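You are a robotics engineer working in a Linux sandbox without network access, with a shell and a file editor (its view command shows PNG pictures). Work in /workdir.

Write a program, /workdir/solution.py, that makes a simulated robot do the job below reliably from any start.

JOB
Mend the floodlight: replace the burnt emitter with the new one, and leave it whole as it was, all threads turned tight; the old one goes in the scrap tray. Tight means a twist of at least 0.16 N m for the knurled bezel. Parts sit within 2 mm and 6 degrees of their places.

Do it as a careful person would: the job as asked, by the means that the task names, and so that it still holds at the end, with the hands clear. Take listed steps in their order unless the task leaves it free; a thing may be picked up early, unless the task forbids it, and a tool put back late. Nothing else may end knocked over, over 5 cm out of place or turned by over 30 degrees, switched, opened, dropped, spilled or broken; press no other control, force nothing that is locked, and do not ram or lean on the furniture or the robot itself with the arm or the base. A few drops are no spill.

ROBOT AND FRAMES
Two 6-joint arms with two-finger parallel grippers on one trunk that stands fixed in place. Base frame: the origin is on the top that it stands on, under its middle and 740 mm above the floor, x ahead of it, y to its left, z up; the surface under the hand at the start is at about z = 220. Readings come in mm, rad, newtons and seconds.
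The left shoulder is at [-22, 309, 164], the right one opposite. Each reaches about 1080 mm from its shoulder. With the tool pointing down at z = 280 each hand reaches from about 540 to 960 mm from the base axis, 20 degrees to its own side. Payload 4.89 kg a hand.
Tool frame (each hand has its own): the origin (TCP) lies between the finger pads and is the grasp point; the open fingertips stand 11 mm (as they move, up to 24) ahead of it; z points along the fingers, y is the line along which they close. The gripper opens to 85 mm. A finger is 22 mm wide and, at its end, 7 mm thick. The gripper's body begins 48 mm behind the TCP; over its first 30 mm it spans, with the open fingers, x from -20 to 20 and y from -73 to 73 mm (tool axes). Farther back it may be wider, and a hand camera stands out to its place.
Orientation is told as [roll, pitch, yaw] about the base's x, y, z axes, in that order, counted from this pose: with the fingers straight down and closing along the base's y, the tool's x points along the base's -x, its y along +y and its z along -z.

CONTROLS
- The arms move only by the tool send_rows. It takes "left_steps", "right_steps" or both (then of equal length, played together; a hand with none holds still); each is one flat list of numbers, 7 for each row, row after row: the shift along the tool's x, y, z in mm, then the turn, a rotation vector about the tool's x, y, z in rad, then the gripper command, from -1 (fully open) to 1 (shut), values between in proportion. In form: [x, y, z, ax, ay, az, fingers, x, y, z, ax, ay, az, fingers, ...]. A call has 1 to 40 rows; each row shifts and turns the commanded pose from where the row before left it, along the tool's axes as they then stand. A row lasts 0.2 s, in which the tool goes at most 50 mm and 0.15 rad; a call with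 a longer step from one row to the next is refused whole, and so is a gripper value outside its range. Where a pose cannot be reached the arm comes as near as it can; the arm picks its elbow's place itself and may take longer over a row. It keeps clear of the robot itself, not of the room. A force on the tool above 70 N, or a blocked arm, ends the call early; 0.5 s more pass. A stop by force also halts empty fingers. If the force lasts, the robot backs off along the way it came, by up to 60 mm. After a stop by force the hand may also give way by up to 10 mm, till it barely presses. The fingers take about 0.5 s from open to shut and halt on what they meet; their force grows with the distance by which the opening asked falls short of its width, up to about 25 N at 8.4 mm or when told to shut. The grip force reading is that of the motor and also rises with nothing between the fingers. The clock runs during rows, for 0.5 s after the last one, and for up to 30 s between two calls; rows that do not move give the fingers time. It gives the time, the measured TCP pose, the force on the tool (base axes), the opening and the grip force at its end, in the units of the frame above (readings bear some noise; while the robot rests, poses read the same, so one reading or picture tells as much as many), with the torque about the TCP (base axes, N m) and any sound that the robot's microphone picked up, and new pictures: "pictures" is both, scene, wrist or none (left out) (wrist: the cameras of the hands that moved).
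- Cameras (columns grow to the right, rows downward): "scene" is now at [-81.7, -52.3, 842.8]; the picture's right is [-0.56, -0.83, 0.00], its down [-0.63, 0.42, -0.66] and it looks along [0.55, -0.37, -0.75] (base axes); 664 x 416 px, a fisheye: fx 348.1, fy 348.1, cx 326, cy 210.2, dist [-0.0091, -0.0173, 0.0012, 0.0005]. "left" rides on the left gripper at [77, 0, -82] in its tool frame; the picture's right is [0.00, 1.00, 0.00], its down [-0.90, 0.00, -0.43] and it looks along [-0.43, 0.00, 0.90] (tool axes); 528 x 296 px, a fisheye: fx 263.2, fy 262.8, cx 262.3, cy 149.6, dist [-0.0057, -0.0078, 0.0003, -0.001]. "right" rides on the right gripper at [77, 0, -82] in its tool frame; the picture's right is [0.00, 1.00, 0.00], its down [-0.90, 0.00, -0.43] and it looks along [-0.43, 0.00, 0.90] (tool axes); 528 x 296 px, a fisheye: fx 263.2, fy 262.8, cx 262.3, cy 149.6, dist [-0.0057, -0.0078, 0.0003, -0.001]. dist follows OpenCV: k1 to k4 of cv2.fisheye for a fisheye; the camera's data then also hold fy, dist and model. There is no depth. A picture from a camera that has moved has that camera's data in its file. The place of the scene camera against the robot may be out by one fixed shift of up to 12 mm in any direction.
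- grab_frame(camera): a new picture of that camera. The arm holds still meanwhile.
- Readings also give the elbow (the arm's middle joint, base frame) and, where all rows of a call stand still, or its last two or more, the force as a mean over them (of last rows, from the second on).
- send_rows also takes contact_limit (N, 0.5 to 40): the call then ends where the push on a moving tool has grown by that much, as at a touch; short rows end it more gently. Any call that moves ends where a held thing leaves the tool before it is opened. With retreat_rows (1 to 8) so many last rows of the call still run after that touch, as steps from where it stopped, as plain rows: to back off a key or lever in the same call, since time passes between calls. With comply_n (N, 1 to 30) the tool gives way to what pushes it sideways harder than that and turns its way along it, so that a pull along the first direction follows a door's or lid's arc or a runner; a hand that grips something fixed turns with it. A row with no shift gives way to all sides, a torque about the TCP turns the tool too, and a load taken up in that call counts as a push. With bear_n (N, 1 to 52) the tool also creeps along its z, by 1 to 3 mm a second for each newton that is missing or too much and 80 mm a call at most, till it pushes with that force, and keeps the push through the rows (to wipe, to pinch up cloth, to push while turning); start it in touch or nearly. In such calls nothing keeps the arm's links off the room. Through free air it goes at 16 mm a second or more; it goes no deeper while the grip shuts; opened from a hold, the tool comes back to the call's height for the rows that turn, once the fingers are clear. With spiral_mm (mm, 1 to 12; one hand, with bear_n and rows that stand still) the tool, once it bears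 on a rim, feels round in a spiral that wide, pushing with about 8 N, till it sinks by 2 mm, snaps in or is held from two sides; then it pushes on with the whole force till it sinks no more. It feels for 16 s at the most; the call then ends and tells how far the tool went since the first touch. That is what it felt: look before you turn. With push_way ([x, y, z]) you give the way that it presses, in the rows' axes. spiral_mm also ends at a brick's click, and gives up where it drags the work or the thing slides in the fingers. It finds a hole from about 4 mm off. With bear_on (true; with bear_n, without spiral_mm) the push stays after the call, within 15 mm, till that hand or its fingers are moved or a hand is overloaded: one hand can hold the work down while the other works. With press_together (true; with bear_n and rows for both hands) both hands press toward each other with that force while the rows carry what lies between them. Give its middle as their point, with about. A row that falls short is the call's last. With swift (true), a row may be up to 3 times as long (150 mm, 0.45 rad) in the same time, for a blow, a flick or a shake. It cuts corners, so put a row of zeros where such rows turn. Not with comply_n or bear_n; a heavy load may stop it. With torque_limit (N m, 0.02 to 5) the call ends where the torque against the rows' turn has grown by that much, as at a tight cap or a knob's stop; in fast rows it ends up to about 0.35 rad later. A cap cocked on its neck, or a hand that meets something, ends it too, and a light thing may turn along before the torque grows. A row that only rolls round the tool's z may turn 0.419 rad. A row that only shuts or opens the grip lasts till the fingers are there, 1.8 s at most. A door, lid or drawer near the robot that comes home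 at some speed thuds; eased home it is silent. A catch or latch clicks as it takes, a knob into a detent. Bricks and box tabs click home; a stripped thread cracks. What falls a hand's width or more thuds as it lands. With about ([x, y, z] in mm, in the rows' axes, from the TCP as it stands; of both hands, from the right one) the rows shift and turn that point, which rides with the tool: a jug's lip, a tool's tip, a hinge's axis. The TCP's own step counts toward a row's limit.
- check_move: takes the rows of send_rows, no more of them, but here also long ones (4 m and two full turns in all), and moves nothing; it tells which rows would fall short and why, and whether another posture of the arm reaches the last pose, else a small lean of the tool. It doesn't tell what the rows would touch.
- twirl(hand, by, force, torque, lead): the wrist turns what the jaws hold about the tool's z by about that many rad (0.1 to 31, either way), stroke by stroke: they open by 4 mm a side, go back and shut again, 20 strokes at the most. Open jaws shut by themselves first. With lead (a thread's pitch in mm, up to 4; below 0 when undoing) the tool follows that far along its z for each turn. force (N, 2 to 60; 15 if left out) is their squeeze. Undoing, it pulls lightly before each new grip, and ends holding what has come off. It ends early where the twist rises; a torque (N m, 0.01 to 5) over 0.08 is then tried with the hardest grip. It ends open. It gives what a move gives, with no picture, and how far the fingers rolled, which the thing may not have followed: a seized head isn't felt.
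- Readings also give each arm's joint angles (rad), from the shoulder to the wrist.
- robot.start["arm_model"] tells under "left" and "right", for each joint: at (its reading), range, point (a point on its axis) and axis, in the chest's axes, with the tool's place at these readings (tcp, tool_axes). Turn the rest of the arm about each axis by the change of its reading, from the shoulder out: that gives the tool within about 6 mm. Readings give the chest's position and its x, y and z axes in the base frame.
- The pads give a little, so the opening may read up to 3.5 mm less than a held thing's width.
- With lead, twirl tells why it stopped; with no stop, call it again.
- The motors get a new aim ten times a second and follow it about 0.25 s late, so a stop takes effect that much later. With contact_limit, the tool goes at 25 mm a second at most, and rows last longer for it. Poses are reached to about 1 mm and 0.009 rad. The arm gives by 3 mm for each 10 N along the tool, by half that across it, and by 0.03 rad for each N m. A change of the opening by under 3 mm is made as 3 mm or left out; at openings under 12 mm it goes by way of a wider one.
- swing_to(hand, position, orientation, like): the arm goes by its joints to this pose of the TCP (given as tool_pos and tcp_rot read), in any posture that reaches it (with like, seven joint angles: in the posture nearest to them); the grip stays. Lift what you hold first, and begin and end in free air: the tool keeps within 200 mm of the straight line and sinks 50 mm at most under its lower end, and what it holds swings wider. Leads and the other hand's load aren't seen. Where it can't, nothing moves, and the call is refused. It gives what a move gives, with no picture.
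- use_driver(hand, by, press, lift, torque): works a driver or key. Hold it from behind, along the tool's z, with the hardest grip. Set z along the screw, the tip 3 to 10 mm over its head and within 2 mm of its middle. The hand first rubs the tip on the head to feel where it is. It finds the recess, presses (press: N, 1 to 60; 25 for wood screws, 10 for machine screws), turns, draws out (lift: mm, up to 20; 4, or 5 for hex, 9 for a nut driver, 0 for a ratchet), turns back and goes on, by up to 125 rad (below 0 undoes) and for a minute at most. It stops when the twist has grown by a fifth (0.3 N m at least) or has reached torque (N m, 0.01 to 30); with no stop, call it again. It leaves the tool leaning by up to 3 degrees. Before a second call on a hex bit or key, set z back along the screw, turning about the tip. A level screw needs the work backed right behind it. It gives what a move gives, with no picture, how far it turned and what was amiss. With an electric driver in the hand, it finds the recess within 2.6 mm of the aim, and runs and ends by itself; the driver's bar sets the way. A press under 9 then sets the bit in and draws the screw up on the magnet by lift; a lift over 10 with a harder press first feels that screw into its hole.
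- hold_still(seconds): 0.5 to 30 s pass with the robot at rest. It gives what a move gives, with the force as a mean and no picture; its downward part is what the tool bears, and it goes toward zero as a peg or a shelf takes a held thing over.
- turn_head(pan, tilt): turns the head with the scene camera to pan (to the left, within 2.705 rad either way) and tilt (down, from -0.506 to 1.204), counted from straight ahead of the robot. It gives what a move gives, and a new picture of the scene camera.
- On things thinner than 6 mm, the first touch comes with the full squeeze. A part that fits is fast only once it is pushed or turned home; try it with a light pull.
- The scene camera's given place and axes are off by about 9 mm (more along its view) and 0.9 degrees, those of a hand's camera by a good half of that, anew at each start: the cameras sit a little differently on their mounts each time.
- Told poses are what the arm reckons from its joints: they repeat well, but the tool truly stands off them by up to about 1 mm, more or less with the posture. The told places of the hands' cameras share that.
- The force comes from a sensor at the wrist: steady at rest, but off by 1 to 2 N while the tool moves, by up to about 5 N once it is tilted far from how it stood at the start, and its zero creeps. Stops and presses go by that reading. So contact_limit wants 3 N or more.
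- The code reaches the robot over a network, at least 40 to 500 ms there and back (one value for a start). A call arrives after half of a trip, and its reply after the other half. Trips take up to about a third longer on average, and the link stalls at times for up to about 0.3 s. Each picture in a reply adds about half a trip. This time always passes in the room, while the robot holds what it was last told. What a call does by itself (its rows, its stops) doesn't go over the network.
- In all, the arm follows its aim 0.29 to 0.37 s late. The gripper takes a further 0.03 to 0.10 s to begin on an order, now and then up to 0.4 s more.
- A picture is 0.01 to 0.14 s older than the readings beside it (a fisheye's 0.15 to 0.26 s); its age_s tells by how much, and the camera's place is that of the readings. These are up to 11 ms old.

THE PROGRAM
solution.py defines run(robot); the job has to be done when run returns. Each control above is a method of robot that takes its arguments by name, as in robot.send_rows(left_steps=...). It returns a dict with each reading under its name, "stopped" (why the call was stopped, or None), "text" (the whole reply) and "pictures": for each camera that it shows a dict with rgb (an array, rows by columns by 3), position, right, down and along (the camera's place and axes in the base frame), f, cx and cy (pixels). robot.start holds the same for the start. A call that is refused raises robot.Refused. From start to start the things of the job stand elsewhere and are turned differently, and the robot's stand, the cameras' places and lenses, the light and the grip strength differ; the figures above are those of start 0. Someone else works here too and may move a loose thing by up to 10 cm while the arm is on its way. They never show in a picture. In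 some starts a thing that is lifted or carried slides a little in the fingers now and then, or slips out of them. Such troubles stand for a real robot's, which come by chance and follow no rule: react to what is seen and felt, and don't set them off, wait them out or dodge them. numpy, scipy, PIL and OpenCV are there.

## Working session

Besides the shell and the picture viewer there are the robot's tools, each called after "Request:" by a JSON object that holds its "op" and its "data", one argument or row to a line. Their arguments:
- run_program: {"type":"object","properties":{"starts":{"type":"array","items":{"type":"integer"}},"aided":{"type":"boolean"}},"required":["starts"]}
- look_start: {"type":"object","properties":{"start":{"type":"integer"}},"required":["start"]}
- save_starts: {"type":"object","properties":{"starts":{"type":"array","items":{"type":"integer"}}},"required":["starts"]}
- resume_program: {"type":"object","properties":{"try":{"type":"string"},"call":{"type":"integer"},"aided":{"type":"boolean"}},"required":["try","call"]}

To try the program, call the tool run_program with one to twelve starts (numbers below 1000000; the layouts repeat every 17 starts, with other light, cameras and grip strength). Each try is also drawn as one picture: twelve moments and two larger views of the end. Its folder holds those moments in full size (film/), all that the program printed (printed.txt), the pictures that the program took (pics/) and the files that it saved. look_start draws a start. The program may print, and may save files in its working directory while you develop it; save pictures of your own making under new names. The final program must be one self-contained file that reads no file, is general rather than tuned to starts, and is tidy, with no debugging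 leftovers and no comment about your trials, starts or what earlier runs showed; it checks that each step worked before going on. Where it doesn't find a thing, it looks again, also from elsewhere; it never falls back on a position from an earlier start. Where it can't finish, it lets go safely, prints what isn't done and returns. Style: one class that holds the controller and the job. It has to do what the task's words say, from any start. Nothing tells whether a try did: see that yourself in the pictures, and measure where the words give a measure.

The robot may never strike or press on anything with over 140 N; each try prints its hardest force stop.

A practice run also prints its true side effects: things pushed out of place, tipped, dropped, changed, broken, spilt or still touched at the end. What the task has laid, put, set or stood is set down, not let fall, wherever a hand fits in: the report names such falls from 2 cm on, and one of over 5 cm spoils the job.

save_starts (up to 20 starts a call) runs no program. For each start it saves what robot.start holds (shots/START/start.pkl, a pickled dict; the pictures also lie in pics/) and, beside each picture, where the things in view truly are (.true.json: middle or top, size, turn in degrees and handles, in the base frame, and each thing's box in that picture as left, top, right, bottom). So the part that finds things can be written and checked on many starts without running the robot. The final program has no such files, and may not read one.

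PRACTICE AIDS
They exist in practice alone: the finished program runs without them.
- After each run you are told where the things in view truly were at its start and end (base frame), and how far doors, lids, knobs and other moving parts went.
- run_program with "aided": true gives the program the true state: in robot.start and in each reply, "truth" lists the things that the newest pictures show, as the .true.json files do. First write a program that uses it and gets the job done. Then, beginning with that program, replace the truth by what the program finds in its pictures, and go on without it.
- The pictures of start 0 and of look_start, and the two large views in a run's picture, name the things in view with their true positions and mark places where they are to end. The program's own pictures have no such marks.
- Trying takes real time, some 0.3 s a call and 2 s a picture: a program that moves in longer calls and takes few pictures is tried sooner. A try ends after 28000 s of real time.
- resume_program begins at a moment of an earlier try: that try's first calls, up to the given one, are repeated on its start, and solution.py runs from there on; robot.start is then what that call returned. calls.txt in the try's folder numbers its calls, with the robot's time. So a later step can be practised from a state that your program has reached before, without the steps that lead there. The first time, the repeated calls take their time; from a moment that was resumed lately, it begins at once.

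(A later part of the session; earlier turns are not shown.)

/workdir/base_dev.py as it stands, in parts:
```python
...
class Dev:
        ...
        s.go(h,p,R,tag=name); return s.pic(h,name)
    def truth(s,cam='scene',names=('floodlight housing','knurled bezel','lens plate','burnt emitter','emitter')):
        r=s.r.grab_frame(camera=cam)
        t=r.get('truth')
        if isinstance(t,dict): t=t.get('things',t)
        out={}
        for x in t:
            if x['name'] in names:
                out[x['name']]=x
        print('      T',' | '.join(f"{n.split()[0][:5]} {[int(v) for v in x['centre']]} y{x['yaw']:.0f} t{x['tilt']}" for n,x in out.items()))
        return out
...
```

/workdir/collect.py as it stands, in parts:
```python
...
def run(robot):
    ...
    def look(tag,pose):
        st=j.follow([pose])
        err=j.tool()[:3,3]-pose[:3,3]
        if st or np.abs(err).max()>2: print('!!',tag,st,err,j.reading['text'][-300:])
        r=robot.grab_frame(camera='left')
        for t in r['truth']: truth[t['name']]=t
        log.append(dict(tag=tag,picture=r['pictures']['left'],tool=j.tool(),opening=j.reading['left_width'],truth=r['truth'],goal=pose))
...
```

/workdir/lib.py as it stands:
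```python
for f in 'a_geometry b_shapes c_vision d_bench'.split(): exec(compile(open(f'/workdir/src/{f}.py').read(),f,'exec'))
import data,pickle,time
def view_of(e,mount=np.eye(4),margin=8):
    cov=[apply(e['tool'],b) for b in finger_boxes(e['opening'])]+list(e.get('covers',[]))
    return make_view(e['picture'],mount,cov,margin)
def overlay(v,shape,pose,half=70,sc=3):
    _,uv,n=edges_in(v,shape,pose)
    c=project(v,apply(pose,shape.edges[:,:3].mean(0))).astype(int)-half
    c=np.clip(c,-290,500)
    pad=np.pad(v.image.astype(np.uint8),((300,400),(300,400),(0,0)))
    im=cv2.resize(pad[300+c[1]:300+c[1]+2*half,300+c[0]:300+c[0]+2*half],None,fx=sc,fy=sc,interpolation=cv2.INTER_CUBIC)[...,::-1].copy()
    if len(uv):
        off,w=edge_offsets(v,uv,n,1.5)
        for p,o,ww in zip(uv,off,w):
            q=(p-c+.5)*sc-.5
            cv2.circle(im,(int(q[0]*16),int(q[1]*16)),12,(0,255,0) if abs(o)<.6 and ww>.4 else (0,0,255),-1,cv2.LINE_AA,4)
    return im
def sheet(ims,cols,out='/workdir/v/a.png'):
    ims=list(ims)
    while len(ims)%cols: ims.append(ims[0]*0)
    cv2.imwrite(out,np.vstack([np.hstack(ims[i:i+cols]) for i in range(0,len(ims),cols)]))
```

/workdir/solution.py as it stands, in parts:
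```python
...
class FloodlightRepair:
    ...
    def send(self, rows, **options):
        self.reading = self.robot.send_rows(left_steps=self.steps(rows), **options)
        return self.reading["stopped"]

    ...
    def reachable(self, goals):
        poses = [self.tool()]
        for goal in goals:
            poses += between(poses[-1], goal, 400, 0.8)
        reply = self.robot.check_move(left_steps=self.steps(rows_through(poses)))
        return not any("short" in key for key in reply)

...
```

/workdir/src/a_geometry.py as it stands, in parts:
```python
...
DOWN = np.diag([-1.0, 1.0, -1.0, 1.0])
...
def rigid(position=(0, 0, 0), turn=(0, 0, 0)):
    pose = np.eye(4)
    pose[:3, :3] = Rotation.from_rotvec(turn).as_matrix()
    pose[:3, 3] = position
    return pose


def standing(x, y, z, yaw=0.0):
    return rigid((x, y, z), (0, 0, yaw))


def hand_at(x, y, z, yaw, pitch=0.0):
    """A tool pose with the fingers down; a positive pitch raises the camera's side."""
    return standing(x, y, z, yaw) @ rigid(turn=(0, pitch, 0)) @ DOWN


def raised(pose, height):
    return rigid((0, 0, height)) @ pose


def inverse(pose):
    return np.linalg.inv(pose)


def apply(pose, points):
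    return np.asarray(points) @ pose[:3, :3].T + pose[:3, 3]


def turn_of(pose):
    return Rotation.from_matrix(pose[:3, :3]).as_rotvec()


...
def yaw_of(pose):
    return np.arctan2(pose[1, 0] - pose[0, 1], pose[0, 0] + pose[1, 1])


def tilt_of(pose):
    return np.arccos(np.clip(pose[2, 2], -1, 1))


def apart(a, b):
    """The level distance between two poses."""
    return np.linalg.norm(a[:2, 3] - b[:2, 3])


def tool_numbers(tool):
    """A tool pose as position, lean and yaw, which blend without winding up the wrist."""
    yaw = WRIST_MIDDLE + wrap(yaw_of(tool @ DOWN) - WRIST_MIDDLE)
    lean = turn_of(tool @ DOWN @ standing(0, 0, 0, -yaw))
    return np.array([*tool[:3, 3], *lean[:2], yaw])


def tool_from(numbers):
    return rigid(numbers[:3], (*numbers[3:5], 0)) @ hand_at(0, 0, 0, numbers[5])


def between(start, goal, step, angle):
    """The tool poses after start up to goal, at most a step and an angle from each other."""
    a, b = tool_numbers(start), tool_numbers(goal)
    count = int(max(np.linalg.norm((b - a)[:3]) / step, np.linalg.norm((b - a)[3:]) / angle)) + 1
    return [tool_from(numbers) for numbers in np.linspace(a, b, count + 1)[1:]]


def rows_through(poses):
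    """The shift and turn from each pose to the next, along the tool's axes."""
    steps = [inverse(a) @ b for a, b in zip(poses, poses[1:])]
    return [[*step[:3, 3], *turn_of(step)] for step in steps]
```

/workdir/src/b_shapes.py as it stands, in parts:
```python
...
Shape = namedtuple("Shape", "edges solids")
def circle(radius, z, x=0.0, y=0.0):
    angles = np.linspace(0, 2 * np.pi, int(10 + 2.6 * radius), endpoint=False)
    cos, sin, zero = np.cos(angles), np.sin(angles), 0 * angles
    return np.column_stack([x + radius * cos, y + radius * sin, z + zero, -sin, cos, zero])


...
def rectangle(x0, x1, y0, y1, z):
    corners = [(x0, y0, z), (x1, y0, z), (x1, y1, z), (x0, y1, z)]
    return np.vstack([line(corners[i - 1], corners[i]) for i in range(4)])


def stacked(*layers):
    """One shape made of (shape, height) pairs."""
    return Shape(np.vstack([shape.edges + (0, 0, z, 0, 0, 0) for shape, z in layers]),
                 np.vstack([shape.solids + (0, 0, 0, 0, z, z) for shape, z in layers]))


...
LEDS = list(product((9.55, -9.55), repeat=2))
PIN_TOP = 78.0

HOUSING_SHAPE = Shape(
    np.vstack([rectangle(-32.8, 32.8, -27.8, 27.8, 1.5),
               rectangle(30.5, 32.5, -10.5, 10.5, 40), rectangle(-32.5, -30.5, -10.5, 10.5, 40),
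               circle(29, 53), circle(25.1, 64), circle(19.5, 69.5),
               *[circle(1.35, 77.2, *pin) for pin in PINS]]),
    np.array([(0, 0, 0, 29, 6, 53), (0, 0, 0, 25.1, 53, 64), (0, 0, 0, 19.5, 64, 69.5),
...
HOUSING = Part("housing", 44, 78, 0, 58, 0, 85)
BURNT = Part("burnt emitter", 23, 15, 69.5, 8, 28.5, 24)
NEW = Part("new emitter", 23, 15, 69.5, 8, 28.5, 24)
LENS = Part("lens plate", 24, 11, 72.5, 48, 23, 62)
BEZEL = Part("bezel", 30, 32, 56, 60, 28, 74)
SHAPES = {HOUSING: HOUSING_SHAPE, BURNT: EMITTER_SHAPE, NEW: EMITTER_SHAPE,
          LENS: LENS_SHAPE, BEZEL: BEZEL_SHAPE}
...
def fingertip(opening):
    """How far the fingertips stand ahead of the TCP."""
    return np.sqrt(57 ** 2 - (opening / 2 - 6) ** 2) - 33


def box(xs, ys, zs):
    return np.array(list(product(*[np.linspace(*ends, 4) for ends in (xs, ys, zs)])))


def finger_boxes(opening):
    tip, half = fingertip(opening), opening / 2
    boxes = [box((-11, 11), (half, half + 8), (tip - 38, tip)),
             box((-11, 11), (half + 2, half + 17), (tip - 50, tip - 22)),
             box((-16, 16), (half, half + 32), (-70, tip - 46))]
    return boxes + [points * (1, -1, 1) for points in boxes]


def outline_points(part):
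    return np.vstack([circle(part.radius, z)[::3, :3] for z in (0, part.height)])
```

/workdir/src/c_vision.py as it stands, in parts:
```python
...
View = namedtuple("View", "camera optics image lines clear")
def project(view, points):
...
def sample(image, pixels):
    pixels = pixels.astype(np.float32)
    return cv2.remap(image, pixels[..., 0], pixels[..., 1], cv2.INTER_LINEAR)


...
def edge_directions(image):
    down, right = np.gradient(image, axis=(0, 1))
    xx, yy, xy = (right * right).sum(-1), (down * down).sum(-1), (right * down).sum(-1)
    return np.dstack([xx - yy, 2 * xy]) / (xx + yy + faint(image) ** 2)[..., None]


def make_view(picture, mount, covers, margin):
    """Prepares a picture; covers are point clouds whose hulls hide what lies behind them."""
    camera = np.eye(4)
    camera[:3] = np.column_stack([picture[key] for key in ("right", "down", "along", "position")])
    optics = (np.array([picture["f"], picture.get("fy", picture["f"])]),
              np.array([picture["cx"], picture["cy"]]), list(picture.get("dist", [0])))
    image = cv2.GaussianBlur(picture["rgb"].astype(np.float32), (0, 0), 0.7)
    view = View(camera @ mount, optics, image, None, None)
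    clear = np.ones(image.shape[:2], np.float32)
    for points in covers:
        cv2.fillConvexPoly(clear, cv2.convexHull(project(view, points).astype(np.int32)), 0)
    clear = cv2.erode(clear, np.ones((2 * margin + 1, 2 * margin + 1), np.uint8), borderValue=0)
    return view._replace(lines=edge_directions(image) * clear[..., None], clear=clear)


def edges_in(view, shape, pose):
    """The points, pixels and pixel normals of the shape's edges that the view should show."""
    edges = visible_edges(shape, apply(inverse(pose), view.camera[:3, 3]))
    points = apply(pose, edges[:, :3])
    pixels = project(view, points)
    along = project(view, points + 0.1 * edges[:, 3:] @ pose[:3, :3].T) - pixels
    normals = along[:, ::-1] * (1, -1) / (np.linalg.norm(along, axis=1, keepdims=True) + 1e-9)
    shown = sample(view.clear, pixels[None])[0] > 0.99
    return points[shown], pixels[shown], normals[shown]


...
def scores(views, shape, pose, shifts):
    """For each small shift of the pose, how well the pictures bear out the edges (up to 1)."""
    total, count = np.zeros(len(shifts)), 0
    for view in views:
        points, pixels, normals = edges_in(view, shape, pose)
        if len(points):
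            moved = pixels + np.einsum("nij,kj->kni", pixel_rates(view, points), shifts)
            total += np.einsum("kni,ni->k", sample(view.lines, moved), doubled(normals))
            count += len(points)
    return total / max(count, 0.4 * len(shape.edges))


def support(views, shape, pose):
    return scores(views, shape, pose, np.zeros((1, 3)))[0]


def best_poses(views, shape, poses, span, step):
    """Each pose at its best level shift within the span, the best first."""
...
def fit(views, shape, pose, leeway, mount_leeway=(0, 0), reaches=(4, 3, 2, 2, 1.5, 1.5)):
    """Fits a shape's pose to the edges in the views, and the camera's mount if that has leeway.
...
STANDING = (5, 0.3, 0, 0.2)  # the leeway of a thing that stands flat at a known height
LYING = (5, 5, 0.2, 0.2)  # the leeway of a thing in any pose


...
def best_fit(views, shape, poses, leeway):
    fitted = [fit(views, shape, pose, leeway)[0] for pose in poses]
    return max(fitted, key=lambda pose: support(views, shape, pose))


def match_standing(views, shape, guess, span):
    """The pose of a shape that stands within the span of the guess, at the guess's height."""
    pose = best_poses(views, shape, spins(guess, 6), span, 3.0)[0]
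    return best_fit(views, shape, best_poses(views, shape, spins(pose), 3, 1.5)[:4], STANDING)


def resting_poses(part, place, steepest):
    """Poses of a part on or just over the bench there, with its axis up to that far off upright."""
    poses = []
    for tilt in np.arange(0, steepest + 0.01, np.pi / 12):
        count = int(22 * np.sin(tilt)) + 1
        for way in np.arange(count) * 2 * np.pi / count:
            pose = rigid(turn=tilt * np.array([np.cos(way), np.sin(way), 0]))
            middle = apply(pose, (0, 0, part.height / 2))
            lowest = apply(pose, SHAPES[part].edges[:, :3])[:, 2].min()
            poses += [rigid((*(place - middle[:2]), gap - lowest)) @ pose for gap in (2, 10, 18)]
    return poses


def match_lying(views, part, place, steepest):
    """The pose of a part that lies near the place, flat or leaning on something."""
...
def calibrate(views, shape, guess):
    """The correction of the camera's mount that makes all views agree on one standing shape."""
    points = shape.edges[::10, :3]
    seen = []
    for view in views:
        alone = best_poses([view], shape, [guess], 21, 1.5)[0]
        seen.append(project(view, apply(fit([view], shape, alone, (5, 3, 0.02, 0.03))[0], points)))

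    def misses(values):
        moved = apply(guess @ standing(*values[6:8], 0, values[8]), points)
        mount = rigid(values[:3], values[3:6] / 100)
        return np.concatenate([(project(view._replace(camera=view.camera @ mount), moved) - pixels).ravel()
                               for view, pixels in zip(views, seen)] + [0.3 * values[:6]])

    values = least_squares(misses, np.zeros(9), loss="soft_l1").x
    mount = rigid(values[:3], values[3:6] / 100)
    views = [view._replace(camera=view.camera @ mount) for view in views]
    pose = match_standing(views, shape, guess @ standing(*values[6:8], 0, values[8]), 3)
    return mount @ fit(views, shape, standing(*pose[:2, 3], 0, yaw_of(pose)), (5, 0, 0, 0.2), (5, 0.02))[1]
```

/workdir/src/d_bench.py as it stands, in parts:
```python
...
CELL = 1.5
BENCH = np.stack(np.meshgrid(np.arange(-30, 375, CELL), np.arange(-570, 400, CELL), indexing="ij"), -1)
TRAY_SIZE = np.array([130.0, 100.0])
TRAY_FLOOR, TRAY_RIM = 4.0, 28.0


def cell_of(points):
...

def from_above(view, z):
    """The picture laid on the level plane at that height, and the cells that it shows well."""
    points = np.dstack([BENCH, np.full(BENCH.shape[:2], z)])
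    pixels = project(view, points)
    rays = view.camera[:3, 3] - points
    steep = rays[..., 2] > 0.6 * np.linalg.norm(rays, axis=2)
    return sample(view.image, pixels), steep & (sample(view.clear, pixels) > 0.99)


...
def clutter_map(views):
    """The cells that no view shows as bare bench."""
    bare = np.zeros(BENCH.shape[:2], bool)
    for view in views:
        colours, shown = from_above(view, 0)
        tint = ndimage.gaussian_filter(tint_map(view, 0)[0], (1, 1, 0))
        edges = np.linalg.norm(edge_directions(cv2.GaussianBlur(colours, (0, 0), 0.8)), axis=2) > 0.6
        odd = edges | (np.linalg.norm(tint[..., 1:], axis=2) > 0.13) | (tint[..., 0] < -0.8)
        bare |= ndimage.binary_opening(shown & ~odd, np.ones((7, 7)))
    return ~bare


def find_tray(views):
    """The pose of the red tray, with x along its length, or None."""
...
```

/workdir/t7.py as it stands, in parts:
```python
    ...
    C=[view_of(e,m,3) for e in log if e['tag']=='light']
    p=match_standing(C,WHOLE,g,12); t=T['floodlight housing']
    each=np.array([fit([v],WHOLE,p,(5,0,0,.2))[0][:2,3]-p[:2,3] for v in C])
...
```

```bash
cd /workdir; python3 - <<'E'
s=open('src/c_vision.py').read()
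a=s.index('def make_view'); b=s.index('def edges_in')
s=s[:a]+'''def make_view(picture, mount):
    camera = np.eye(4)
    camera[:3] = np.column_stack([picture[key] for key in ("right", "down", "along", "position")])
    optics = (np.array([picture["f"], picture.get("fy", picture["f"])]),
              np.array([picture["cx"], picture["cy"]]), list(picture.get("dist", [0])))
    image = cv2.GaussianBlur(picture["rgb"].astype(np.float32), (0, 0), 0.7)
    return View(camera @ mount, optics, image, edge_directions(image), np.ones(image.shape[:2], np.float32))


def remounted(views, mount):
    return [view._replace(camera=view.camera @ mount) for view in views]


def covered(view, clouds, margin=3):
    """The view without its border and without what the hulls of these point clouds hide."""
    free = np.ones_like(view.clear)
    for points in clouds:
        cv2.fillConvexPoly(free, cv2.convexHull(project(view, points).astype(np.int32)), 0)
    free = cv2.erode(free, np.ones((2 * margin + 1, 2 * margin + 1), np.uint8), borderValue=0)
    return view._replace(lines=view.lines * free[..., None], clear=view.clear * free)


'''+s[b:]
s=s.replace("""        for view in views:
            view = view._replace(camera=view.camera @ mount)
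""","""        for view in remounted(views, mount):
""")
s=s.replace("""        return np.concatenate([(project(view._replace(camera=view.camera @ mount), moved) - pixels).ravel()
                               for view, pixels in zip(views, seen)] + [0.3 * values[:6]])""","""        return np.concatenate([(project(view, moved) - pixels).ravel()
                               for view, pixels in zip(remounted(views, mount), seen)] + [0.3 * values[:6]])""")
s=s.replace("    views = [view._replace(camera=view.camera @ mount) for view in views]\n    pose = match","    views = remounted(views, mount)\n    pose = match")
s=s.replace('''def resting_poses(part, place, steepest):
    """Poses of a part on or just over the bench there, with its axis up to that far off upright."""''','''def resting_poses(part, place, steepest):
    """Poses of a part that rests on or just over that point, tilted by up to the steepest angle."""''')
s=s.replace("poses += [rigid((*(place - middle[:2]), gap - lowest)) @ pose for gap in (2, 10, 18)]","poses += [rigid(place + np.array([*-middle[:2], gap - lowest])) @ pose for gap in (1, 9, 17)]")
s+='''def colour_at(views, pose, points):
    """The mean colour at these points of a part, over the views that show them."""
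    colours = []
    for view in views:
        pixels = project(view, apply(pose, points))[None]
        colours.append(sample(view.image, pixels)[sample(view.clear, pixels) > 0.99])
    return np.vstack(colours + [np.zeros((1, 3))]).sum(0) / max(sum(map(len, colours)), 1)


def by_its_mark(views, pose):
    """An emitter's pose, half turned if need be, so that its one orange chip lies toward +y."""
    both = [pose, pose @ standing(0, 0, 0, np.pi)]
    return max(both, key=lambda turned: colour_at(views, turned, [ORANGE_CHIP]) @ (1, 0, -1))


def nearest_half_turn(pose, earlier):
    """Of the two poses that look alike, the one that is turned like the earlier one."""
    return pose if pose[:3, 0] @ earlier[:3, 0] >= 0 else pose @ standing(0, 0, 0, np.pi)


'''
open('src/c_vision.py','w').write(s)
s=open('src/b_shapes.py').read()
s=s.replace("PIN_TOP = 78.0\n","ORANGE_CHIP = (-4.0, 19.3, 3.6)\n")
s=s.replace("69.5, 8, 28.5, 24","69.5, 8, 29, 24")
s=s.replace('''def outline_points(part):
    return np.vstack([circle(part.radius, z)[::3, :3] for z in (0, part.height)])
''','''def hand_points(opening):
    palm, camera = box((-38, 38), (-45, 45), (-150, -75)), box((45, 100), (-45, 45), (-110, -62))
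    return np.vstack(finger_boxes(opening) + [palm, camera])


def body_points(part):
    return SHAPES[part].edges[::2, :3]
''')
open('src/b_shapes.py','w').write(s)
s=open('lib.py').read()
s=s.replace("return make_view(e['picture'],mount,cov,margin)","return covered(make_view(e['picture'],mount),cov,margin)")
open('lib.py','w').write(s)
s=open('src/d_bench.py').read()
s=s.replace("    return ~bare\n","    return ~ndimage.binary_opening(bare, np.ones((11, 11)))\n")
s=s.replace("TRAY_FLOOR, TRAY_RIM = 4.0, 28.0\n","TRAY_FLOOR, TRAY_RIM = 4.0, 28.0\nTRAY_SHAPE = Shape(rectangle(-65, 65, -50, 50, TRAY_RIM), np.zeros((0, 6)))\n")
s=s.replace('''def from_above(''','''def around(place, radius):
    return np.linalg.norm(BENCH - place[:2], axis=2) < radius


def from_above(''')
open('src/d_bench.py','w').write(s)
E
cat > src/e_motion.py <<'E'
# ---------------------------------------------------------------------------- the robot

YAWS = np.arange(-3.7, 1.25, 0.35)  # those of the left tool that keep its wrist off its ends
STILL = [[0.0] * 6]
TRAVEL_HEIGHT = 98.0  # of the hand's lowest point, which takes it over the floodlight
CLUTTER_HEIGHT = 30.0
RIM_OPENING = 43.0  # sets both fingertips on the bezel's rim
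TIGHT = 0.32  # N m at the wrist, which also bears the friction under the fingertips' press


class FloodlightRepair:
    """The controller of the arms and the job that it does with them.

    A step that goes wrong raises RuntimeError; it is then begun anew from what the camera sees.
    """

    def __init__(self, robot):
        self.robot = robot
        self.reading = robot.start
        self.grip = -1.0
        self.mount = np.eye(4)  # the hand camera's true pose against its told one
        self.held = None  # the part in the fingers
        self.hold = None  # its pose in the tool's frame
        self.poses = {}  # where each part was seen last
        self.stack = {part: part.seat for part in (BURNT, LENS, BEZEL)}  # heights on the housing
        self.tray = None
        self.clutter = np.zeros(BENCH.shape[:2], bool)
        self.free_yaws = None  # the housing's place, and the span of tool yaws free over it
        self.rim_level = None  # the TCP's height with the fingertips on the tight bezel

    # ------------------------------------------------------------------------ moving

    def tool(self, hand="left"):
        turn = Rotation.from_euler("xyz", self.reading[hand + "_tcp_rot"]).as_rotvec()
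        return rigid(self.reading[hand + "_tool_pos"], turn) @ DOWN

    def yaw(self):
        return tool_numbers(self.tool())[5]

    def opening(self):
        return self.reading["left_width"]

    def arm_base(self, hand):
        return np.add(self.robot.start["arm_model"][hand]["point"][0], self.reading["chest position"])

    def steps(self, rows):
        return [float(value) for row in rows for value in (*row, self.grip)]

    def send(self, rows, **options):
        """Plays rows with the left hand, and tells why they were stopped, if they were."""
        self.reading = self.robot.send_rows(left_steps=self.steps(rows), **options)
        stopped = self.reading["stopped"]
        if self.held and (self.opening() < 0.5 * self.held.width or "left the tool" in (stopped or "")):
            part, self.held = self.held, None
            self.poses[part] = self.tool() @ self.hold
            raise RuntimeError(f"the {part.name} slipped out of the fingers")
        return stopped

    def follow(self, goals, step=35.0, **options):
        """Moves through the poses. With a contact_limit it tells whether a touch ended that."""
        poses = [self.tool()]
        for goal in goals:
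            if np.abs(tool_numbers(goal) - tool_numbers(poses[-1])).max() > 0.02:
                poses += between(poses[-1], goal, min(step, 20.0) if self.held else step, 0.13)
        for first in range(1, len(poses), 38):
            stopped = self.send(rows_through([self.tool()] + poses[first:first + 38]) + 2 * STILL, **options)
            if stopped and "contact_limit" in options:
                return True
            if stopped:
                raise RuntimeError(f"the arm was stopped ({stopped})")
        if np.linalg.norm((self.tool() - goals[-1])[:3, 3]) > 6:
            raise RuntimeError("the arm fell short of a pose")
        return False

    def close_in(self, goal, gaps):
        """Comes down along the fingers to the last gap before the goal; tells of a touch.

        Each stop scatters a little, so each stage takes back less of the miss than the one before.
        """
        for stage, gap in enumerate(gaps):
            miss = tool_numbers(self.tool()) - tool_numbers(backed(goal, -(inverse(goal) @ self.tool())[2, 3]))
            aim = tool_from(tool_numbers(backed(goal, gap)) + miss * stage / (stage + 1.5))
            if self.follow([aim], step=5.0, contact_limit=5):
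                return True
        return False

    def touch_down(self, goal):
        """Goes down gently till the hand's load bears; tells how high over the goal that was."""
        depth = self.tool()[2, 3] - goal[2, 3] + 4
        if not self.follow([raised(self.tool(), -depth)], step=0.8, contact_limit=3.5):
            raise RuntimeError("nothing bears where something should")
        return self.tool()[2, 3] - goal[2, 3]

    def set_opening(self, opening):
        if abs(self.grip - (1 - 2 * opening / 85)) > 0.01:
            self.grip = 1 - 2 * opening / 85
            self.send(STILL)

    def rise(self):
        self.follow([self.lifted(self.tool())])

    def park_right_arm(self):
        """Folds the right arm away behind its base, with its shoulder turned from the bench."""
        x, y, _, _, _, yaw = tool_numbers(self.tool())
        self.follow([hand_at(x, y, 380, yaw), hand_at(330, 150, 380, yaw)])
        base, start = self.arm_base("right"), self.tool("right")
        bearing = np.arctan2(start[1, 3] - base[1], start[0, 3] - base[0])
        goals = [raised(start, max(400 - start[2, 3], 0))]
        for angle in np.linspace(bearing, 3.0, 32):
            goals.append(hand_at(base[0] + 270 * np.cos(angle), base[1] + 270 * np.sin(angle), 450,
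                                 angle - bearing + yaw_of(start @ DOWN)))
        poses = [start]
        for goal in goals:
            count = int(np.linalg.norm((goal - poses[-1])[:3, 3]) / 40) + 1
            poses += [rigid(place, turn_of(goal))
                      for place in np.linspace(poses[-1][:3, 3], goal[:3, 3], count + 1)[1:]]
        for first in range(1, len(poses), 40):
            rows = rows_through([self.tool("right")] + poses[first:first + 40])
            self.reading = self.robot.send_rows(right_steps=self.steps(rows))
            if self.reading["stopped"]:
                raise RuntimeError("the right arm was stopped")

    # ------------------------------------------------------------------------ planning

    def lifted(self, tool):
        """The tool pose, raised if need be so that the hand and its load can travel."""
        points = hand_points(self.opening())
        if self.held:
            points = np.vstack([points, apply(self.hold, body_points(self.held))])
        return raised(tool, max(TRAVEL_HEIGHT - apply(tool, points)[:, 2].min(), 0))

    def obstacles(self, spared):
        """What stands on the bench, as rows of x, y, radius and height."""
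        rows = [(0, 0, 60, 900)] + [(*self.arm_base(hand)[:2], 85, 260) for hand in ("left", "right")]
        clutter = self.clutter.copy()
        for part, pose in self.poses.items():
            if part is HOUSING and not (spared is HOUSING or spared in self.stack):
                rows += [(*pose[:2, 3], 44, 42), (*pose[:2, 3], 30, 92)]
            if part is self.held or part in self.stack:
                continue
            middle = apply(pose, (0, 0, part.height / 2))
            if part in (spared, HOUSING):
                clutter &= ~around(middle, part.radius + 8)
            else:
                rows.append((*middle[:2], part.radius + 3, apply(pose, body_points(part))[:, 2].max()))
        cells = BENCH[::4, ::4][clutter[::4, ::4]]
        return np.vstack([rows, np.column_stack([cells, np.tile((4, CLUTTER_HEIGHT), (len(cells), 1))])])

    def room(self, tool, opening, obstacles):
        """How far the hand there stays from things, the leaflets and the cabinet, up to 15 mm."""
        points = apply(tool, hand_points(opening))
        near = obstacles[(np.linalg.norm(obstacles[:, :2] - tool[:2, 3], axis=1) < obstacles[:, 2] + 140)
                         & (obstacles[:, 3] > points[:, 2].min() - 15)]
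        beside = np.linalg.norm(points[:, None, :2] - near[:, :2], axis=2) - near[:, 2]
        things = np.maximum(beside, points[:, 2:] - near[:, 3]).min(initial=15)
        leaflets = (0.58 * points[:, 2] - 0.81 * (points[:, 0] - 350)).min()
        return min(things, leaflets, points[:, 1].min() - BENCH[0, 0, 1])

    def reachable(self, goals):
        poses = [self.tool()]
        for goal in goals:
            poses += between(poses[-1], goal, 120, 0.45)
        reply = self.robot.check_move(left_steps=self.steps(rows_through(poses)[:40]))
        return not any("short" in key for key in reply)

    def route(self, poses):
        """A way over the bench to the first pose, from which the arm reaches the others, or None."""
        up, over = self.lifted(self.tool()), self.lifted(poses[0])
        open_air = [tool_from([235, np.clip(y, -200, 100), max(z, 140), 0, 0, yaw])
                    for _, y, z, _, _, yaw in map(tool_numbers, (up, over))]
        for way in ([up, over, poses[0]], [up, *open_air, over, poses[0]]):
            if self.reachable(way + poses[1:]):
                return way
        return None

    def go_to_best(self, options):
        """Of (cost, poses) options, goes to the start of the cheapest in reach, and gives its poses."""
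        for _, poses in sorted(options, key=lambda option: option[0])[:60]:
            way = self.route(poses)
            if way:
                self.follow(way)
                return poses
        raise RuntimeError("the place is out of reach")

    def housing_yaws(self):
        """The ends of the widest span of yaws through which the tool can turn on the housing."""
        housing = self.poses[HOUSING]
        if self.free_yaws is None or apart(self.free_yaws[0], housing) > 10:
            free = [self.route([hand_at(*housing[:2, 3], z, yaw) for z in (145, 85)]) is not None
                    for yaw in YAWS]
            spans, count = ndimage.label(free)
            if not count:
                raise RuntimeError("the floodlight is out of reach")
            widest = YAWS[spans == 1 + np.bincount(spans)[1:].argmax()]
            self.free_yaws = housing, (widest[0], widest[-1])
        return self.free_yaws[1]

E
cat > src/f_looking.py <<'E'
    # ------------------------------------------------------------------------ looking

    def look(self):
        picture = self.robot.grab_frame(camera="left")["pictures"]["left"]
        fingers = [apply(self.tool(), points) for points in finger_boxes(self.opening())]
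        return covered(make_view(picture, self.mount), fingers)

    def look_past_load(self):
        """Measures how the part sits in the fingers, and gives the view of what lies beyond it."""
        view, shape = self.look(), SHAPES[self.held]
        guesses = [raised(self.tool() @ self.hold @ standing(0, 0, 0, yaw), z)
                   for z in (0, -3, -6, 3) for yaw in (0, -0.12, 0.12)]
        guesses = guesses[:1] + best_poses([view], shape, guesses, 6, 1.5)[:3]
        pose = best_fit([view], shape, guesses, HELD)
        if support([view], shape, pose) < 0.25:
            raise RuntimeError(f"the {self.held.name} sits askew in the fingers")
        self.hold = inverse(self.tool()) @ pose
        return covered(view, [apply(pose, body_points(self.held))])

    def views_of(self, place, count, height=125.0):
        """Views of a place from above, each from another side."""
        self.rise()
        self.set_opening(85)
        views, obstacles = [], self.obstacles(None)
        for _ in range(count):
            options = []
            for yaw, shift in product(YAWS, [(0, 0), (-35, 0), (-20, 55), (-20, -55), (35, 0)]):
                pose = hand_at(*place[:2], height, yaw) @ rigid((*shift, 0))
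                eye = apply(pose, (77, 0, -82))
                base = min([np.linalg.norm(eye - view.camera[:3, 3]) for view in views] + [110])
                options.append((5 * abs(yaw - self.yaw()) + 0.3 * np.hypot(*shift) - base
                                - 3 * self.room(pose, 85, obstacles), [pose]))
            self.go_to_best(options)
            views.append(self.look())
        return views

    def survey(self, elsewhere=False):
        """Views of the whole bench from high up; they renew the map of its clutter."""
        self.rise()
        self.set_opening(85)
        stops = [(235, y, 290, -np.pi) for y in (90, -110, -310)]
        if elsewhere:
            stops = [(x, y, 260, -1.57) for y in (-300, -130, 40, 200) for x in (150, 260)]
        views = []
        for stop in sorted(stops, key=lambda stop: abs(stop[1] - np.sign(self.tool()[1, 3] + 110) * 500)):
            way = self.route([hand_at(*stop)])
            if way:
                self.follow(way)
                views.append(self.look())
        if not views:
            raise RuntimeError("the hand can't get over the bench")
        self.clutter = clutter_map(views) & (self.clutter if elsewhere else True)
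        return views

    def housing_shape(self):
        return stacked((HOUSING_SHAPE, 0), *[(SHAPES[part], z) for part, z in self.stack.items()])

    def find_floodlight(self):
        """Finds the whole floodlight, and calibrates the hand camera's mount on it."""
        shape = self.housing_shape()
        for elsewhere in (False, True):
            overview = self.survey(elsewhere)
            for place in ring_places(overview, (22, 29.7), 87.5, 3):
                views = self.views_of(place, 1, 220)
                guess = match_standing(views, shape, standing(*place, 0), 27)
                if support(views, shape, guess) < 0.4:
                    continue
                self.poses[HOUSING] = guess
                views += self.views_of(guess[:2, 3], 5, 135)
                correction = calibrate(views, shape, guess)
                views = remounted(views, correction)
                pose = match_standing(views, shape, guess, 15)
                if min(support([view], shape, pose) for view in views) > 0.45:
                    self.mount = self.mount @ correction
                    self.poses[HOUSING] = pose
                    self.clutter = clutter_map(remounted(overview, correction))
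                    return
        raise RuntimeError("the floodlight isn't to be seen")

    def housing_in(self, views, span):
        """Fits the housing near its last place; tells whether the views bear that out."""
        shape, earlier = self.housing_shape(), self.poses[HOUSING]
        pose = fit(views, shape, earlier, STANDING)[0]
        if span:
            pose = best_fit(views, shape, [pose, match_standing(views, shape, earlier, span)], STANDING)
        if min(support([view], shape, pose) for view in views) < 0.33:
            return False
        self.poses[HOUSING] = nearest_half_turn(standing(*pose[:2, 3], 0, yaw_of(pose)), earlier)
        return True

    def locate_housing(self):
        """Looks at the housing, wherever it stands now, and gives the views of it."""
        for place in self.places_for(HOUSING):
            views = self.views_of(place, 2, 135)
            earlier = self.poses[HOUSING]
            self.poses[HOUSING] = standing(*place, 0, yaw_of(earlier))
            if self.housing_in(views, 18):
                return views
            self.poses[HOUSING] = earlier
        raise RuntimeError("the housing isn't to be seen")

    def places_for(self, part):
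        """Yields where a part may be: where it was last, then what surveys of the bench suggest."""
        if part in self.poses:
            yield apply(self.poses[part], (0, 0, part.height / 2))[:2]
        for elsewhere in (False, True):
            views = self.survey(elsewhere)
            if part is HOUSING:
                shape = self.housing_shape()
                poses = [match_standing(views, shape, standing(*place, 0), 15)
                         for place in ring_places(views, (25, 29), 75 if BEZEL in self.stack else 62, 8)]
                marks = [support(views, shape, pose) for pose in poses]
            else:
                poses = [match_lying(views, part, (*place, 0), 0.55)
                         for place in ring_places(views, (part.radius,), part.height / 2, 8)]
                marks = [self.likeness(views, part, pose) for pose in poses]
            for index in np.argsort(marks)[::-1][:2]:
                yield apply(poses[index], (0, 0, part.height / 2))[:2]

    def likeness(self, views, part, pose):
        return support(views, SHAPES[part], pose)

    def locate(self, part):
        """Looks at a part, wherever it is now, and gives its pose."""
        if part in self.stack:
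            views = self.locate_housing()
            pose = fit(views, SHAPES[part], raised(self.poses[HOUSING], self.stack[part]), SEATED)[0]
            if support(views, SHAPES[part], pose) > 0.3:
                if part is BURNT:
                    pose = by_its_mark(views, pose)
                    self.poses[HOUSING] = nearest_half_turn(self.poses[HOUSING], pose)
                self.poses[part] = pose
                return pose
            del self.stack[part]
        for place in self.places_for(part):
            views = self.views_of(place, 2)
            pose = match_lying(views, part, (*place, 0), 0.55)
            if self.likeness(views, part, pose) > 0.45:
                if part is NEW:
                    pose = by_its_mark(views, pose)
                self.poses[part] = pose
                return pose
        raise RuntimeError(f"the {part.name} isn't to be seen")

    def locate_tray(self):
        for elsewhere in (False, True):
            views = self.survey(elsewhere)
            guess = find_tray(views)
            if guess is not None:
                self.tray = fit(views, TRAY_SHAPE, best_poses(views, TRAY_SHAPE, [guess], 9, 1.5)[0], STANDING)[0]
                return
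        raise RuntimeError("the scrap tray isn't to be seen")

E
cat > src/g_job.py <<'E'
    # ------------------------------------------------------------------------ handling

    def seat_options(self, part, hold):
        """(cost, tool pose) for both ways to seat a part so held; as it was before is cheaper."""
        low, high = self.housing_yaws()
        options = []
        for turn in (0, np.pi):
            goal = self.poses[HOUSING] @ standing(0, 0, part.seat, turn) @ inverse(hold)
            yaw = tool_numbers(goal)[5]
            beyond = max(low - yaw, yaw - high, 0)
            options.append((100 * beyond + (12 if turn and part is NEW else 0), goal))
        return options

    def take(self, part, to_seat=False):
        """Picks a part up from above, and lifts it just clear."""
        pose, obstacles = self.locate(part), self.obstacles(part)
        options = []
        for yaw in YAWS:
            grasp = pose @ hand_at(0, 0, part.depth, yaw - yaw_of(pose))
            cost = abs(yaw - self.yaw()) - 2 * self.room(grasp, part.opening, obstacles)
            if to_seat and part is not BEZEL:
                cost += min(option[0] for option in self.seat_options(part, inverse(grasp) @ pose))
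            options.append((cost, [backed(grasp, 45), grasp]))
        self.set_opening(part.opening)
        grasp = self.go_to_best(options)[-1]
        view = self.look()
        seen = fit([view], SHAPES[part], pose, (2, 0, 0, 0.05))[0]
        if support([view], SHAPES[part], seen) < 0.25 or apart(seen, pose) > 2.5:
            raise RuntimeError(f"the {part.name} has been moved")
        if self.close_in(grasp, (18, 8, 0)):
            raise RuntimeError(f"the fingers met something on their way to the {part.name}")
        self.close_on(part, pose)
        if part is LENS and BURNT in self.stack:
            self.free_lens()
        else:
            self.ease_up()
        self.stack.pop(part, None)
        self.clutter &= ~around(pose[:2, 3], part.radius + 8) if pose[2, 3] < 5 else True

    def close_on(self, part, pose):
        self.set_opening(0)
        if abs(self.opening() - part.width) > 3.5:
            self.set_opening(part.opening)
            raise RuntimeError(f"the fingers missed the {part.name}")
        self.held, self.hold = part, inverse(self.tool()) @ pose
        self.hold[1, 3] = 0

    def ease_up(self):
        """Lifts the held part a little, and sets it back if more than its own weight hangs on it."""
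        start, force = self.tool(), self.reading["left_force"][2]
        self.follow([raised(start, 6)], step=2.0)
        if min(force, 0) - 2.5 > self.reading["left_force"][2]:
            part = self.held
            self.follow([start], step=2.0)
            self.let_go()
            raise RuntimeError(f"the {part.name} isn't free yet")

    def free_lens(self):
        """Lifts the lens plate a little; while the emitter clings to it, sets it back and takes it anew."""
        for _ in range(4):
            start, lens = self.tool(), self.tool() @ self.hold
            before = self.look()
            self.ease_up()
            after = self.look()
            if stub_is_gone(before, after, lens):
                return
            self.touch_down(start)
            self.let_go()
            self.follow([start], step=2.0)
            self.close_on(LENS, lens)
        raise RuntimeError("the burnt emitter clings to the lens plate")

    def let_go(self):
        part, self.held = self.held, None
        self.poses[part] = self.tool() @ self.hold
        self.set_opening(part.opening)
        self.send(2 * STILL)

    def set_down_options(self, places, floor, turns=YAWS):
        """Options to stand the held part upright at one of these (cost, place) choices."""
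        obstacles, options = self.obstacles(None), []
        upright = rigid(turn=turn_of(self.hold @ standing(0, 0, 0, -yaw_of(DOWN @ self.hold))))
        for (cost, place), yaw in product(places, turns):
            goal = standing(*place, floor, yaw + yaw_of(DOWN @ self.hold)) @ inverse(self.hold)
            room = self.room(goal, self.held.opening, obstacles)
            options.append((cost + 8 * abs(yaw - self.yaw()) - 10 * room, [self.lifted(goal), goal]))
        return options

    def free_places(self):
        """(cost, place) for bare spots on the bench where a hand can work, the nearest first."""
        taken = self.clutter | around(self.arm_base("right"), 190) | around(self.poses[HOUSING][:2, 3], 65)
        for part, pose in self.poses.items():
            if part is not self.held:
                taken |= around(pose[:2, 3], part.radius + 8)
        room = ndimage.distance_transform_edt(np.pad(~taken, 1))[1:-1, 1:-1] * CELL
        places = BENCH[::12, ::12][(room[::12, ::12] > 52) & (BENCH[::12, ::12, 0] < 300)]
        costs = np.linalg.norm(places - self.tool()[:2, 3], axis=1)
        return [(costs[index], places[index]) for index in np.argsort(costs)[:12]]

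    def set_aside(self):
        """Stands the held part on a bare spot of the bench."""
        for _ in range(4):
            self.rise()
            options = self.set_down_options(self.free_places(), 0)
            hover, goal = self.go_to_best([(cost, [poses[0] @ rigid((-25, 0, 0)), *poses])
                                           for cost, poses in options])[1:]
            spot = goal @ self.hold
            if is_bare(self.look_past_load(), spot[:2, 3]):
                self.follow([hover])
                if self.stand(spot):
                    return
            self.clutter |= around(spot[:2, 3], 35)
        raise RuntimeError(f"there is no bare spot for the {self.held.name}")

    def stand(self, spot):
        """Lowers the held part to that pose and lets go, unless it bears on something higher."""
        goal = spot @ inverse(self.hold)
        if self.close_in(goal, (8,)) or self.touch_down(goal) > 4:
            self.rise()
            return False
        self.let_go()
        self.rise()
        return True

    def seat(self, part):
        """Puts the held part on the housing, and lets go once it has sunk to its place."""
        rest = part.seat + (4 if part is BEZEL else 0)
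        self.rise()
        if part is BEZEL:
            goals = [(abs(yaw - self.yaw()), standing(*self.poses[HOUSING][:2, 3], part.seat,
                                                      yaw + yaw_of(DOWN @ self.hold)) @ inverse(self.hold))
                     for yaw in np.linspace(*self.housing_yaws(), 7)]
        else:
            goals = self.seat_options(part, self.hold)
        hover = TRAVEL_HEIGHT + 12 - part.seat
        poses = self.go_to_best([(cost, [raised(goal, hover) @ rigid((-40, 0, 0)), raised(goal, hover), goal])
                                 for cost, goal in goals])
        views = [self.look_past_load()]
        if not self.housing_in(views, 12):
            raise RuntimeError("the housing has been moved")
        target = poses[-1] @ self.hold
        for nudge in [(0, 0), (0.9, 0), (-0.9, 0), (0, 0.9), (0, -0.9)]:
            self.follow([poses[1]])
            if not self.housing_in(views + [self.look_past_load()], 0):
                raise RuntimeError("the housing has been moved")
            housing = self.poses[HOUSING]
            if part is BEZEL:
                target = standing(*housing[:2, 3], rest, yaw_of(self.tool() @ self.hold))
            else:
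                target = raised(nearest_half_turn(housing, target), rest)
            goal = target @ inverse(self.hold) @ rigid((*nudge, 0))
            mouth = (78 if part is NEW else 84.5) - rest
            if not self.close_in(goal, (mouth + 16, mouth + 9, mouth + 3)) and self.touch_down(goal) < 2.5:
                self.let_go()
                self.stack[part] = rest
                return
            self.follow([raised(self.tool(), mouth + 5)], step=4.0)
        raise RuntimeError(f"the {part.name} doesn't go on")

    # ------------------------------------------------------------------------ the thread

    def press_rim(self, yaw, press):
        """Presses the fingertips on the bezel's rim, so that the bench holds the housing.

        Gives the twist read in free air.
        """
        self.rise()
        self.set_opening(RIM_OPENING)
        self.go_to_best([(0, [hand_at(*self.poses[HOUSING][:2, 3], 140, yaw)])])
        if not self.housing_in([self.look()], 6):
            raise RuntimeError("the floodlight has been moved")
        rim = self.stack[BEZEL] + 31.5 + fingertip(RIM_OPENING)
        self.close_in(hand_at(*self.poses[HOUSING][:2, 3], rim, yaw), (12, 4))
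        zero = self.reading["left_wrist_torque"][2]
        self.send(8 * STILL, bear_n=press, bear_on=True)
        height = self.tool()[2, 3]
        if self.reading["left_force"][2] < 0.7 * press or abs(height - rim) > 4:
            raise RuntimeError("the fingertips missed the bezel's rim")
        if self.rim_level is None:
            self.rim_level = height
        return zero

    def turn_rim(self, angle, pace, press, **limit):
        """Turns the pressed bezel, above 0 to do it up; tells whether the twist ended that."""
        count = int(abs(angle) / pace) + 1
        stopped = self.send(count * [[0, 0, 0, 0, 0, angle / count]], bear_n=press, bear_on=True, **limit)
        self.stack[BEZEL] = BEZEL.seat + self.tool()[2, 3] - self.rim_level
        return "torque" in (stopped or "")

    def leave_rim(self):
        for _ in range(3):
            if not self.send(3 * [[0, 0, -8, 0, 0, 0]]):
                return

    def bezel_rise(self):
        return self.stack[BEZEL] - BEZEL.seat

    def unscrew(self):
        self.locate_housing()
        low, high = self.housing_yaws()
        if self.bezel_rise() < 0.5:
            self.press_rim(low, 45)
            self.turn_rim(-min(0.8, high - low), 0.06, 45)
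            self.leave_rim()
        for _ in range(int(25 / (high - low)) + 2):
            self.press_rim(low, 28)
            rubbed = self.turn_rim(low - high, 0.26, 28, torque_limit=0.12)
            self.leave_rim()
            if self.bezel_rise() > (3.6 if rubbed else 4.3):
                return

    def screw_down(self):
        self.locate_housing()
        low, high = self.housing_yaws()
        for _ in range(int(25 / (high - low)) + 4):
            self.press_rim(high, 28)
            limit = 0.3 if self.bezel_rise() > 3 else 0.12
            firm = self.turn_rim(high - low, 0.15, 28, torque_limit=limit)
            self.leave_rim()
            if firm and self.bezel_rise() < 1.2:
                return
        raise RuntimeError("the bezel doesn't run down its thread")

    def tighten(self):
        self.screw_down()
        zero = self.press_rim(self.housing_yaws()[1], 45)
        twist = 0.0
        for _ in range(25):
            self.turn_rim(np.clip((TIGHT - twist) / 2.5, 0.02, 0.07), 0.025, 45)
            twist = self.reading["left_wrist_torque"][2] - zero
            if twist >= TIGHT:
                break
        self.leave_rim()
        if twist < TIGHT or self.bezel_rise() > 1:
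            raise RuntimeError("the bezel doesn't come tight on its seat")
        print(f"The bezel took {twist:.2f} N m.")

    # ------------------------------------------------------------------------ the job

    def take_off(self, part):
        if part is BEZEL and part in self.stack:
            self.unscrew()
        self.take(part)
        self.set_aside()

    def scrap(self):
        self.locate_tray()
        self.take(BURNT)
        self.rise()
        places = [(np.hypot(x, y), apply(self.tray, (x, y, 0))[:2]) for x, y in product((0, -24, 24), (0, -12, 12))]
        self.clutter &= ~around(self.tray[:2, 3], 45)
        spot = self.go_to_best(self.set_down_options(places, TRAY_FLOOR))[-1] @ self.hold
        view = self.look_past_load()
        seen = fit([view], TRAY_SHAPE, self.tray, STANDING)[0]
        if support([view], TRAY_SHAPE, seen) < 0.3 or not self.stand(spot):
            raise RuntimeError("the scrap tray has been moved")
        self.clutter |= around(self.tray[:2, 3], 45)
        place = apply(inverse(self.tray), self.locate(BURNT)[:3, 3])
        if (np.abs(place[:2]) > TRAY_SIZE / 2 - 20).any():
            raise RuntimeError("the burnt emitter isn't in the tray")

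    def put_on(self, part):
        self.take(part, to_seat=True)
        self.seat(part)
        pose = inverse(self.poses[HOUSING]) @ self.locate(part)
        if part not in self.stack or abs(pose[2, 3] - self.stack[part]) > 2.5 or tilt_of(pose) > 0.07:
            raise RuntimeError(f"the {part.name} doesn't sit right")

    def persist(self, step, *parts):
        """Does a step, anew after each trouble; tells whether it got done."""
        for _ in range(6):
            try:
                if self.held:
                    self.set_aside()
                step(*parts)
                return True
            except (RuntimeError, self.robot.Refused) as trouble:
                print(f"Trouble: {trouble}.")
        return False

    def run(self):
        steps = [("move the right arm away", self.park_right_arm),
                 ("find the floodlight", self.find_floodlight),
                 ("take the bezel off", self.take_off, BEZEL),
                 ("take the lens plate off", self.take_off, LENS),
                 ("put the burnt emitter in the scrap tray", self.scrap),
                 ("put the new emitter on", self.put_on, NEW),
                 ("put the lens plate back", self.put_on, LENS),
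                 ("put the bezel back", self.put_on, BEZEL),
                 ("tighten the bezel", self.tighten)]
        while steps and self.persist(*steps[0][1:]):
            steps.pop(0)
        self.rise()
        self.follow([raised(self.tool(), 80)])
        print("Not done: " + "; ".join(step[0] for step in steps) if steps else "The floodlight is mended.")


def run(robot):
    FloodlightRepair(robot).run()
E
python3 - <<'E'
s=open('/workdir/src/a_geometry.py').read()
s=s.replace('''def inverse(pose):''','''def backed(tool, gap):
    """The tool pose, drawn back along the fingers."""
    return tool @ rigid((0, 0, -gap))


def inverse(pose):''')
open('/workdir/src/a_geometry.py','w').write(s)
s=open('/workdir/src/c_vision.py').read()
s=s.replace('''LYING = (5, 5, 0.2, 0.2)  # the leeway of a thing in any pose
''','''LYING = (5, 5, 0.2, 0.2)  # of a thing in any pose
SEATED = (1, 2, 0.03, 0.05)  # of a part on the housing
HELD = (1, 1, 0.02, 0.1)  # of a part in the fingers
''')
s+='''def stub_is_gone(before, after, lens):
    """Whether the emitter's stub, which shows in the lens plate's middle, stayed behind in a lift."""
    cap = np.vstack([circle(radius, 12)[:, :3] for radius in (0.8, 1.8, 2.6)])
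    pixels = project(before, apply(lens, cap))[None]
    first, second = (sample(view.image, pixels).mean((0, 1)) for view in (before, after))
    return np.log((first[1] + 4) / (second[1] + 4)) > 0.25


'''
open('/workdir/src/c_vision.py','w').write(s)
s=open('/workdir/src/d_bench.py').read()
s+='''def is_bare(view, place):
    """Whether the view shows no edge on the bench around the place."""
    colours, shown = from_above(view, 0)
    edges = np.linalg.norm(edge_directions(colours), axis=2) > 0.75
    return (edges & ndimage.binary_erosion(shown, iterations=3) & around(place, 42)).sum() < 15


'''
open('/workdir/src/d_bench.py','w').write(s)
E
cat > src/z_dev.py <<'E'


# ---- development harness
import pickle, sys, time, traceback
np.set_printoptions(suppress=True, linewidth=200, precision=1)
LOG=[]; TRUTH={}; DEPTH=[0]
def _fmt(x):
    if isinstance(x,Part): return x.name
    if isinstance(x,np.ndarray) and x.shape==(4,4): return f"<{x[:3,3].round(1)} y{np.degrees(yaw_of(x)):.1f} t{np.degrees(tilt_of(x)):.1f}>"
    if isinstance(x,float): return f"{x:.2f}"
    if isinstance(x,View): return 'view'
    if isinstance(x,(list,tuple)): return f"[{len(x)}]" if len(x)>3 or any(isinstance(q,(View,np.ndarray,tuple)) for q in x) else str(np.round(x,2))
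    return str(x)
def _truth():
    return ' '.join(f"{n[:3]}{[int(c) for c in TRUTH[n]['centre']]}{TRUTH[n]['yaw']:.0f}/{TRUTH[n]['tilt']}".replace(', ',',') for n in ('floodlight housing','knurled bezel','lens plate','burnt emitter','emitter') if n in TRUTH)
class Spy:
    def __init__(s,r): s.r=r; s.start=r.start; s.Refused=r.Refused; s.n=0; s.checks=0
    def __getattr__(s,k):
        def f(**kw):
            r=getattr(s.r,k)(**kw); s.n+=1
            if k=='check_move': s.checks+=1
            if k=='grab_frame':
                j=s.job
                for t in r.get('truth',[]): TRUTH[t['name']]=t
                names=[f.name for f in traceback.extract_stack() if f.name not in('f','w','look','persist','run','<module>')][-3:]
                LOG.append(dict(tag='/'.join(names),call=s.n,picture=r['pictures']['left'],tool=j.tool(),opening=j.opening(),truth=r.get('truth',[]),mount=j.mount,held=j.held and j.held.name,hold=j.hold,poses={p.name:q for p,q in j.poses.items()},stack={p.name:q for p,q in j.stack.items()},tray=j.tray))
            if k=='send_rows' and 'heard' in r['text']: print('      HEARD',[l for l in r['text'].split('\n') if 'heard' in l])
            return r
        return f
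def _wrap(name,after=None):
    g=getattr(FloodlightRepair,name)
    def w(self,*a,**k):
        try: r=g(self,*a,**k)
        except RuntimeError as e:
            print(f"#{self.robot.n} {name}({', '.join(map(_fmt,a))}) !! {e} | {_truth() if name=='locate' else ''}"); raise
        print(f"#{self.robot.n} p{len(LOG)} {self.reading['clock']:.0f}s {name}({', '.join(map(_fmt,a))}) -> {_fmt(r)} {after(self) if after else ''}")
        return r
    setattr(FloodlightRepair,name,w)
_st=lambda j:f"z{j.tool()[2,3]:.1f} F{j.reading['left_force']} T{j.reading['left_wrist_torque'][2]} w{j.opening()}"
for n in ('take','seat','set_aside','stand','housing_yaws_','unscrew','screw_down','scrap','locate_tray','survey'):
    if hasattr(FloodlightRepair,n): _wrap(n)
_wrap('find_floodlight',lambda j:f"{_fmt(j.poses[HOUSING])} mount {j.mount[:3,3]} {np.degrees(turn_of(j.mount))}")
_wrap('locate',lambda j:_truth())
_wrap('housing_in',lambda j:_fmt(j.poses[HOUSING]))
_wrap('look_past_load',lambda j:_fmt(DOWN@j.hold))
for n in ('touch_down','press_rim','ease_up','close_on'): _wrap(n,_st)
_wrap('turn_rim',lambda j:_st(j)+f" rise {j.bezel_rise():.2f} yaw {j.yaw():.2f}")
_sup=support
def run(robot):
    r=Spy(robot); j=FloodlightRepair(r); r.job=j
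    try: j.run()
    finally:
        print('calls',r.n,'checks',r.checks,'pics',len(LOG),_truth())
        pickle.dump(LOG,open('log.pkl','wb'))
E
cat > build.sh <<'E'
#!/bin/bash
cd /workdir; cat src/[a-g]_*.py > solution.py
[ "$1" = dev ] && cat src/z_dev.py >> solution.py
python3 -m py_compile solution.py && wc -l solution.py
E
chmod +x build.sh; ./build.sh dev
```

```text
1254 solution.py
```

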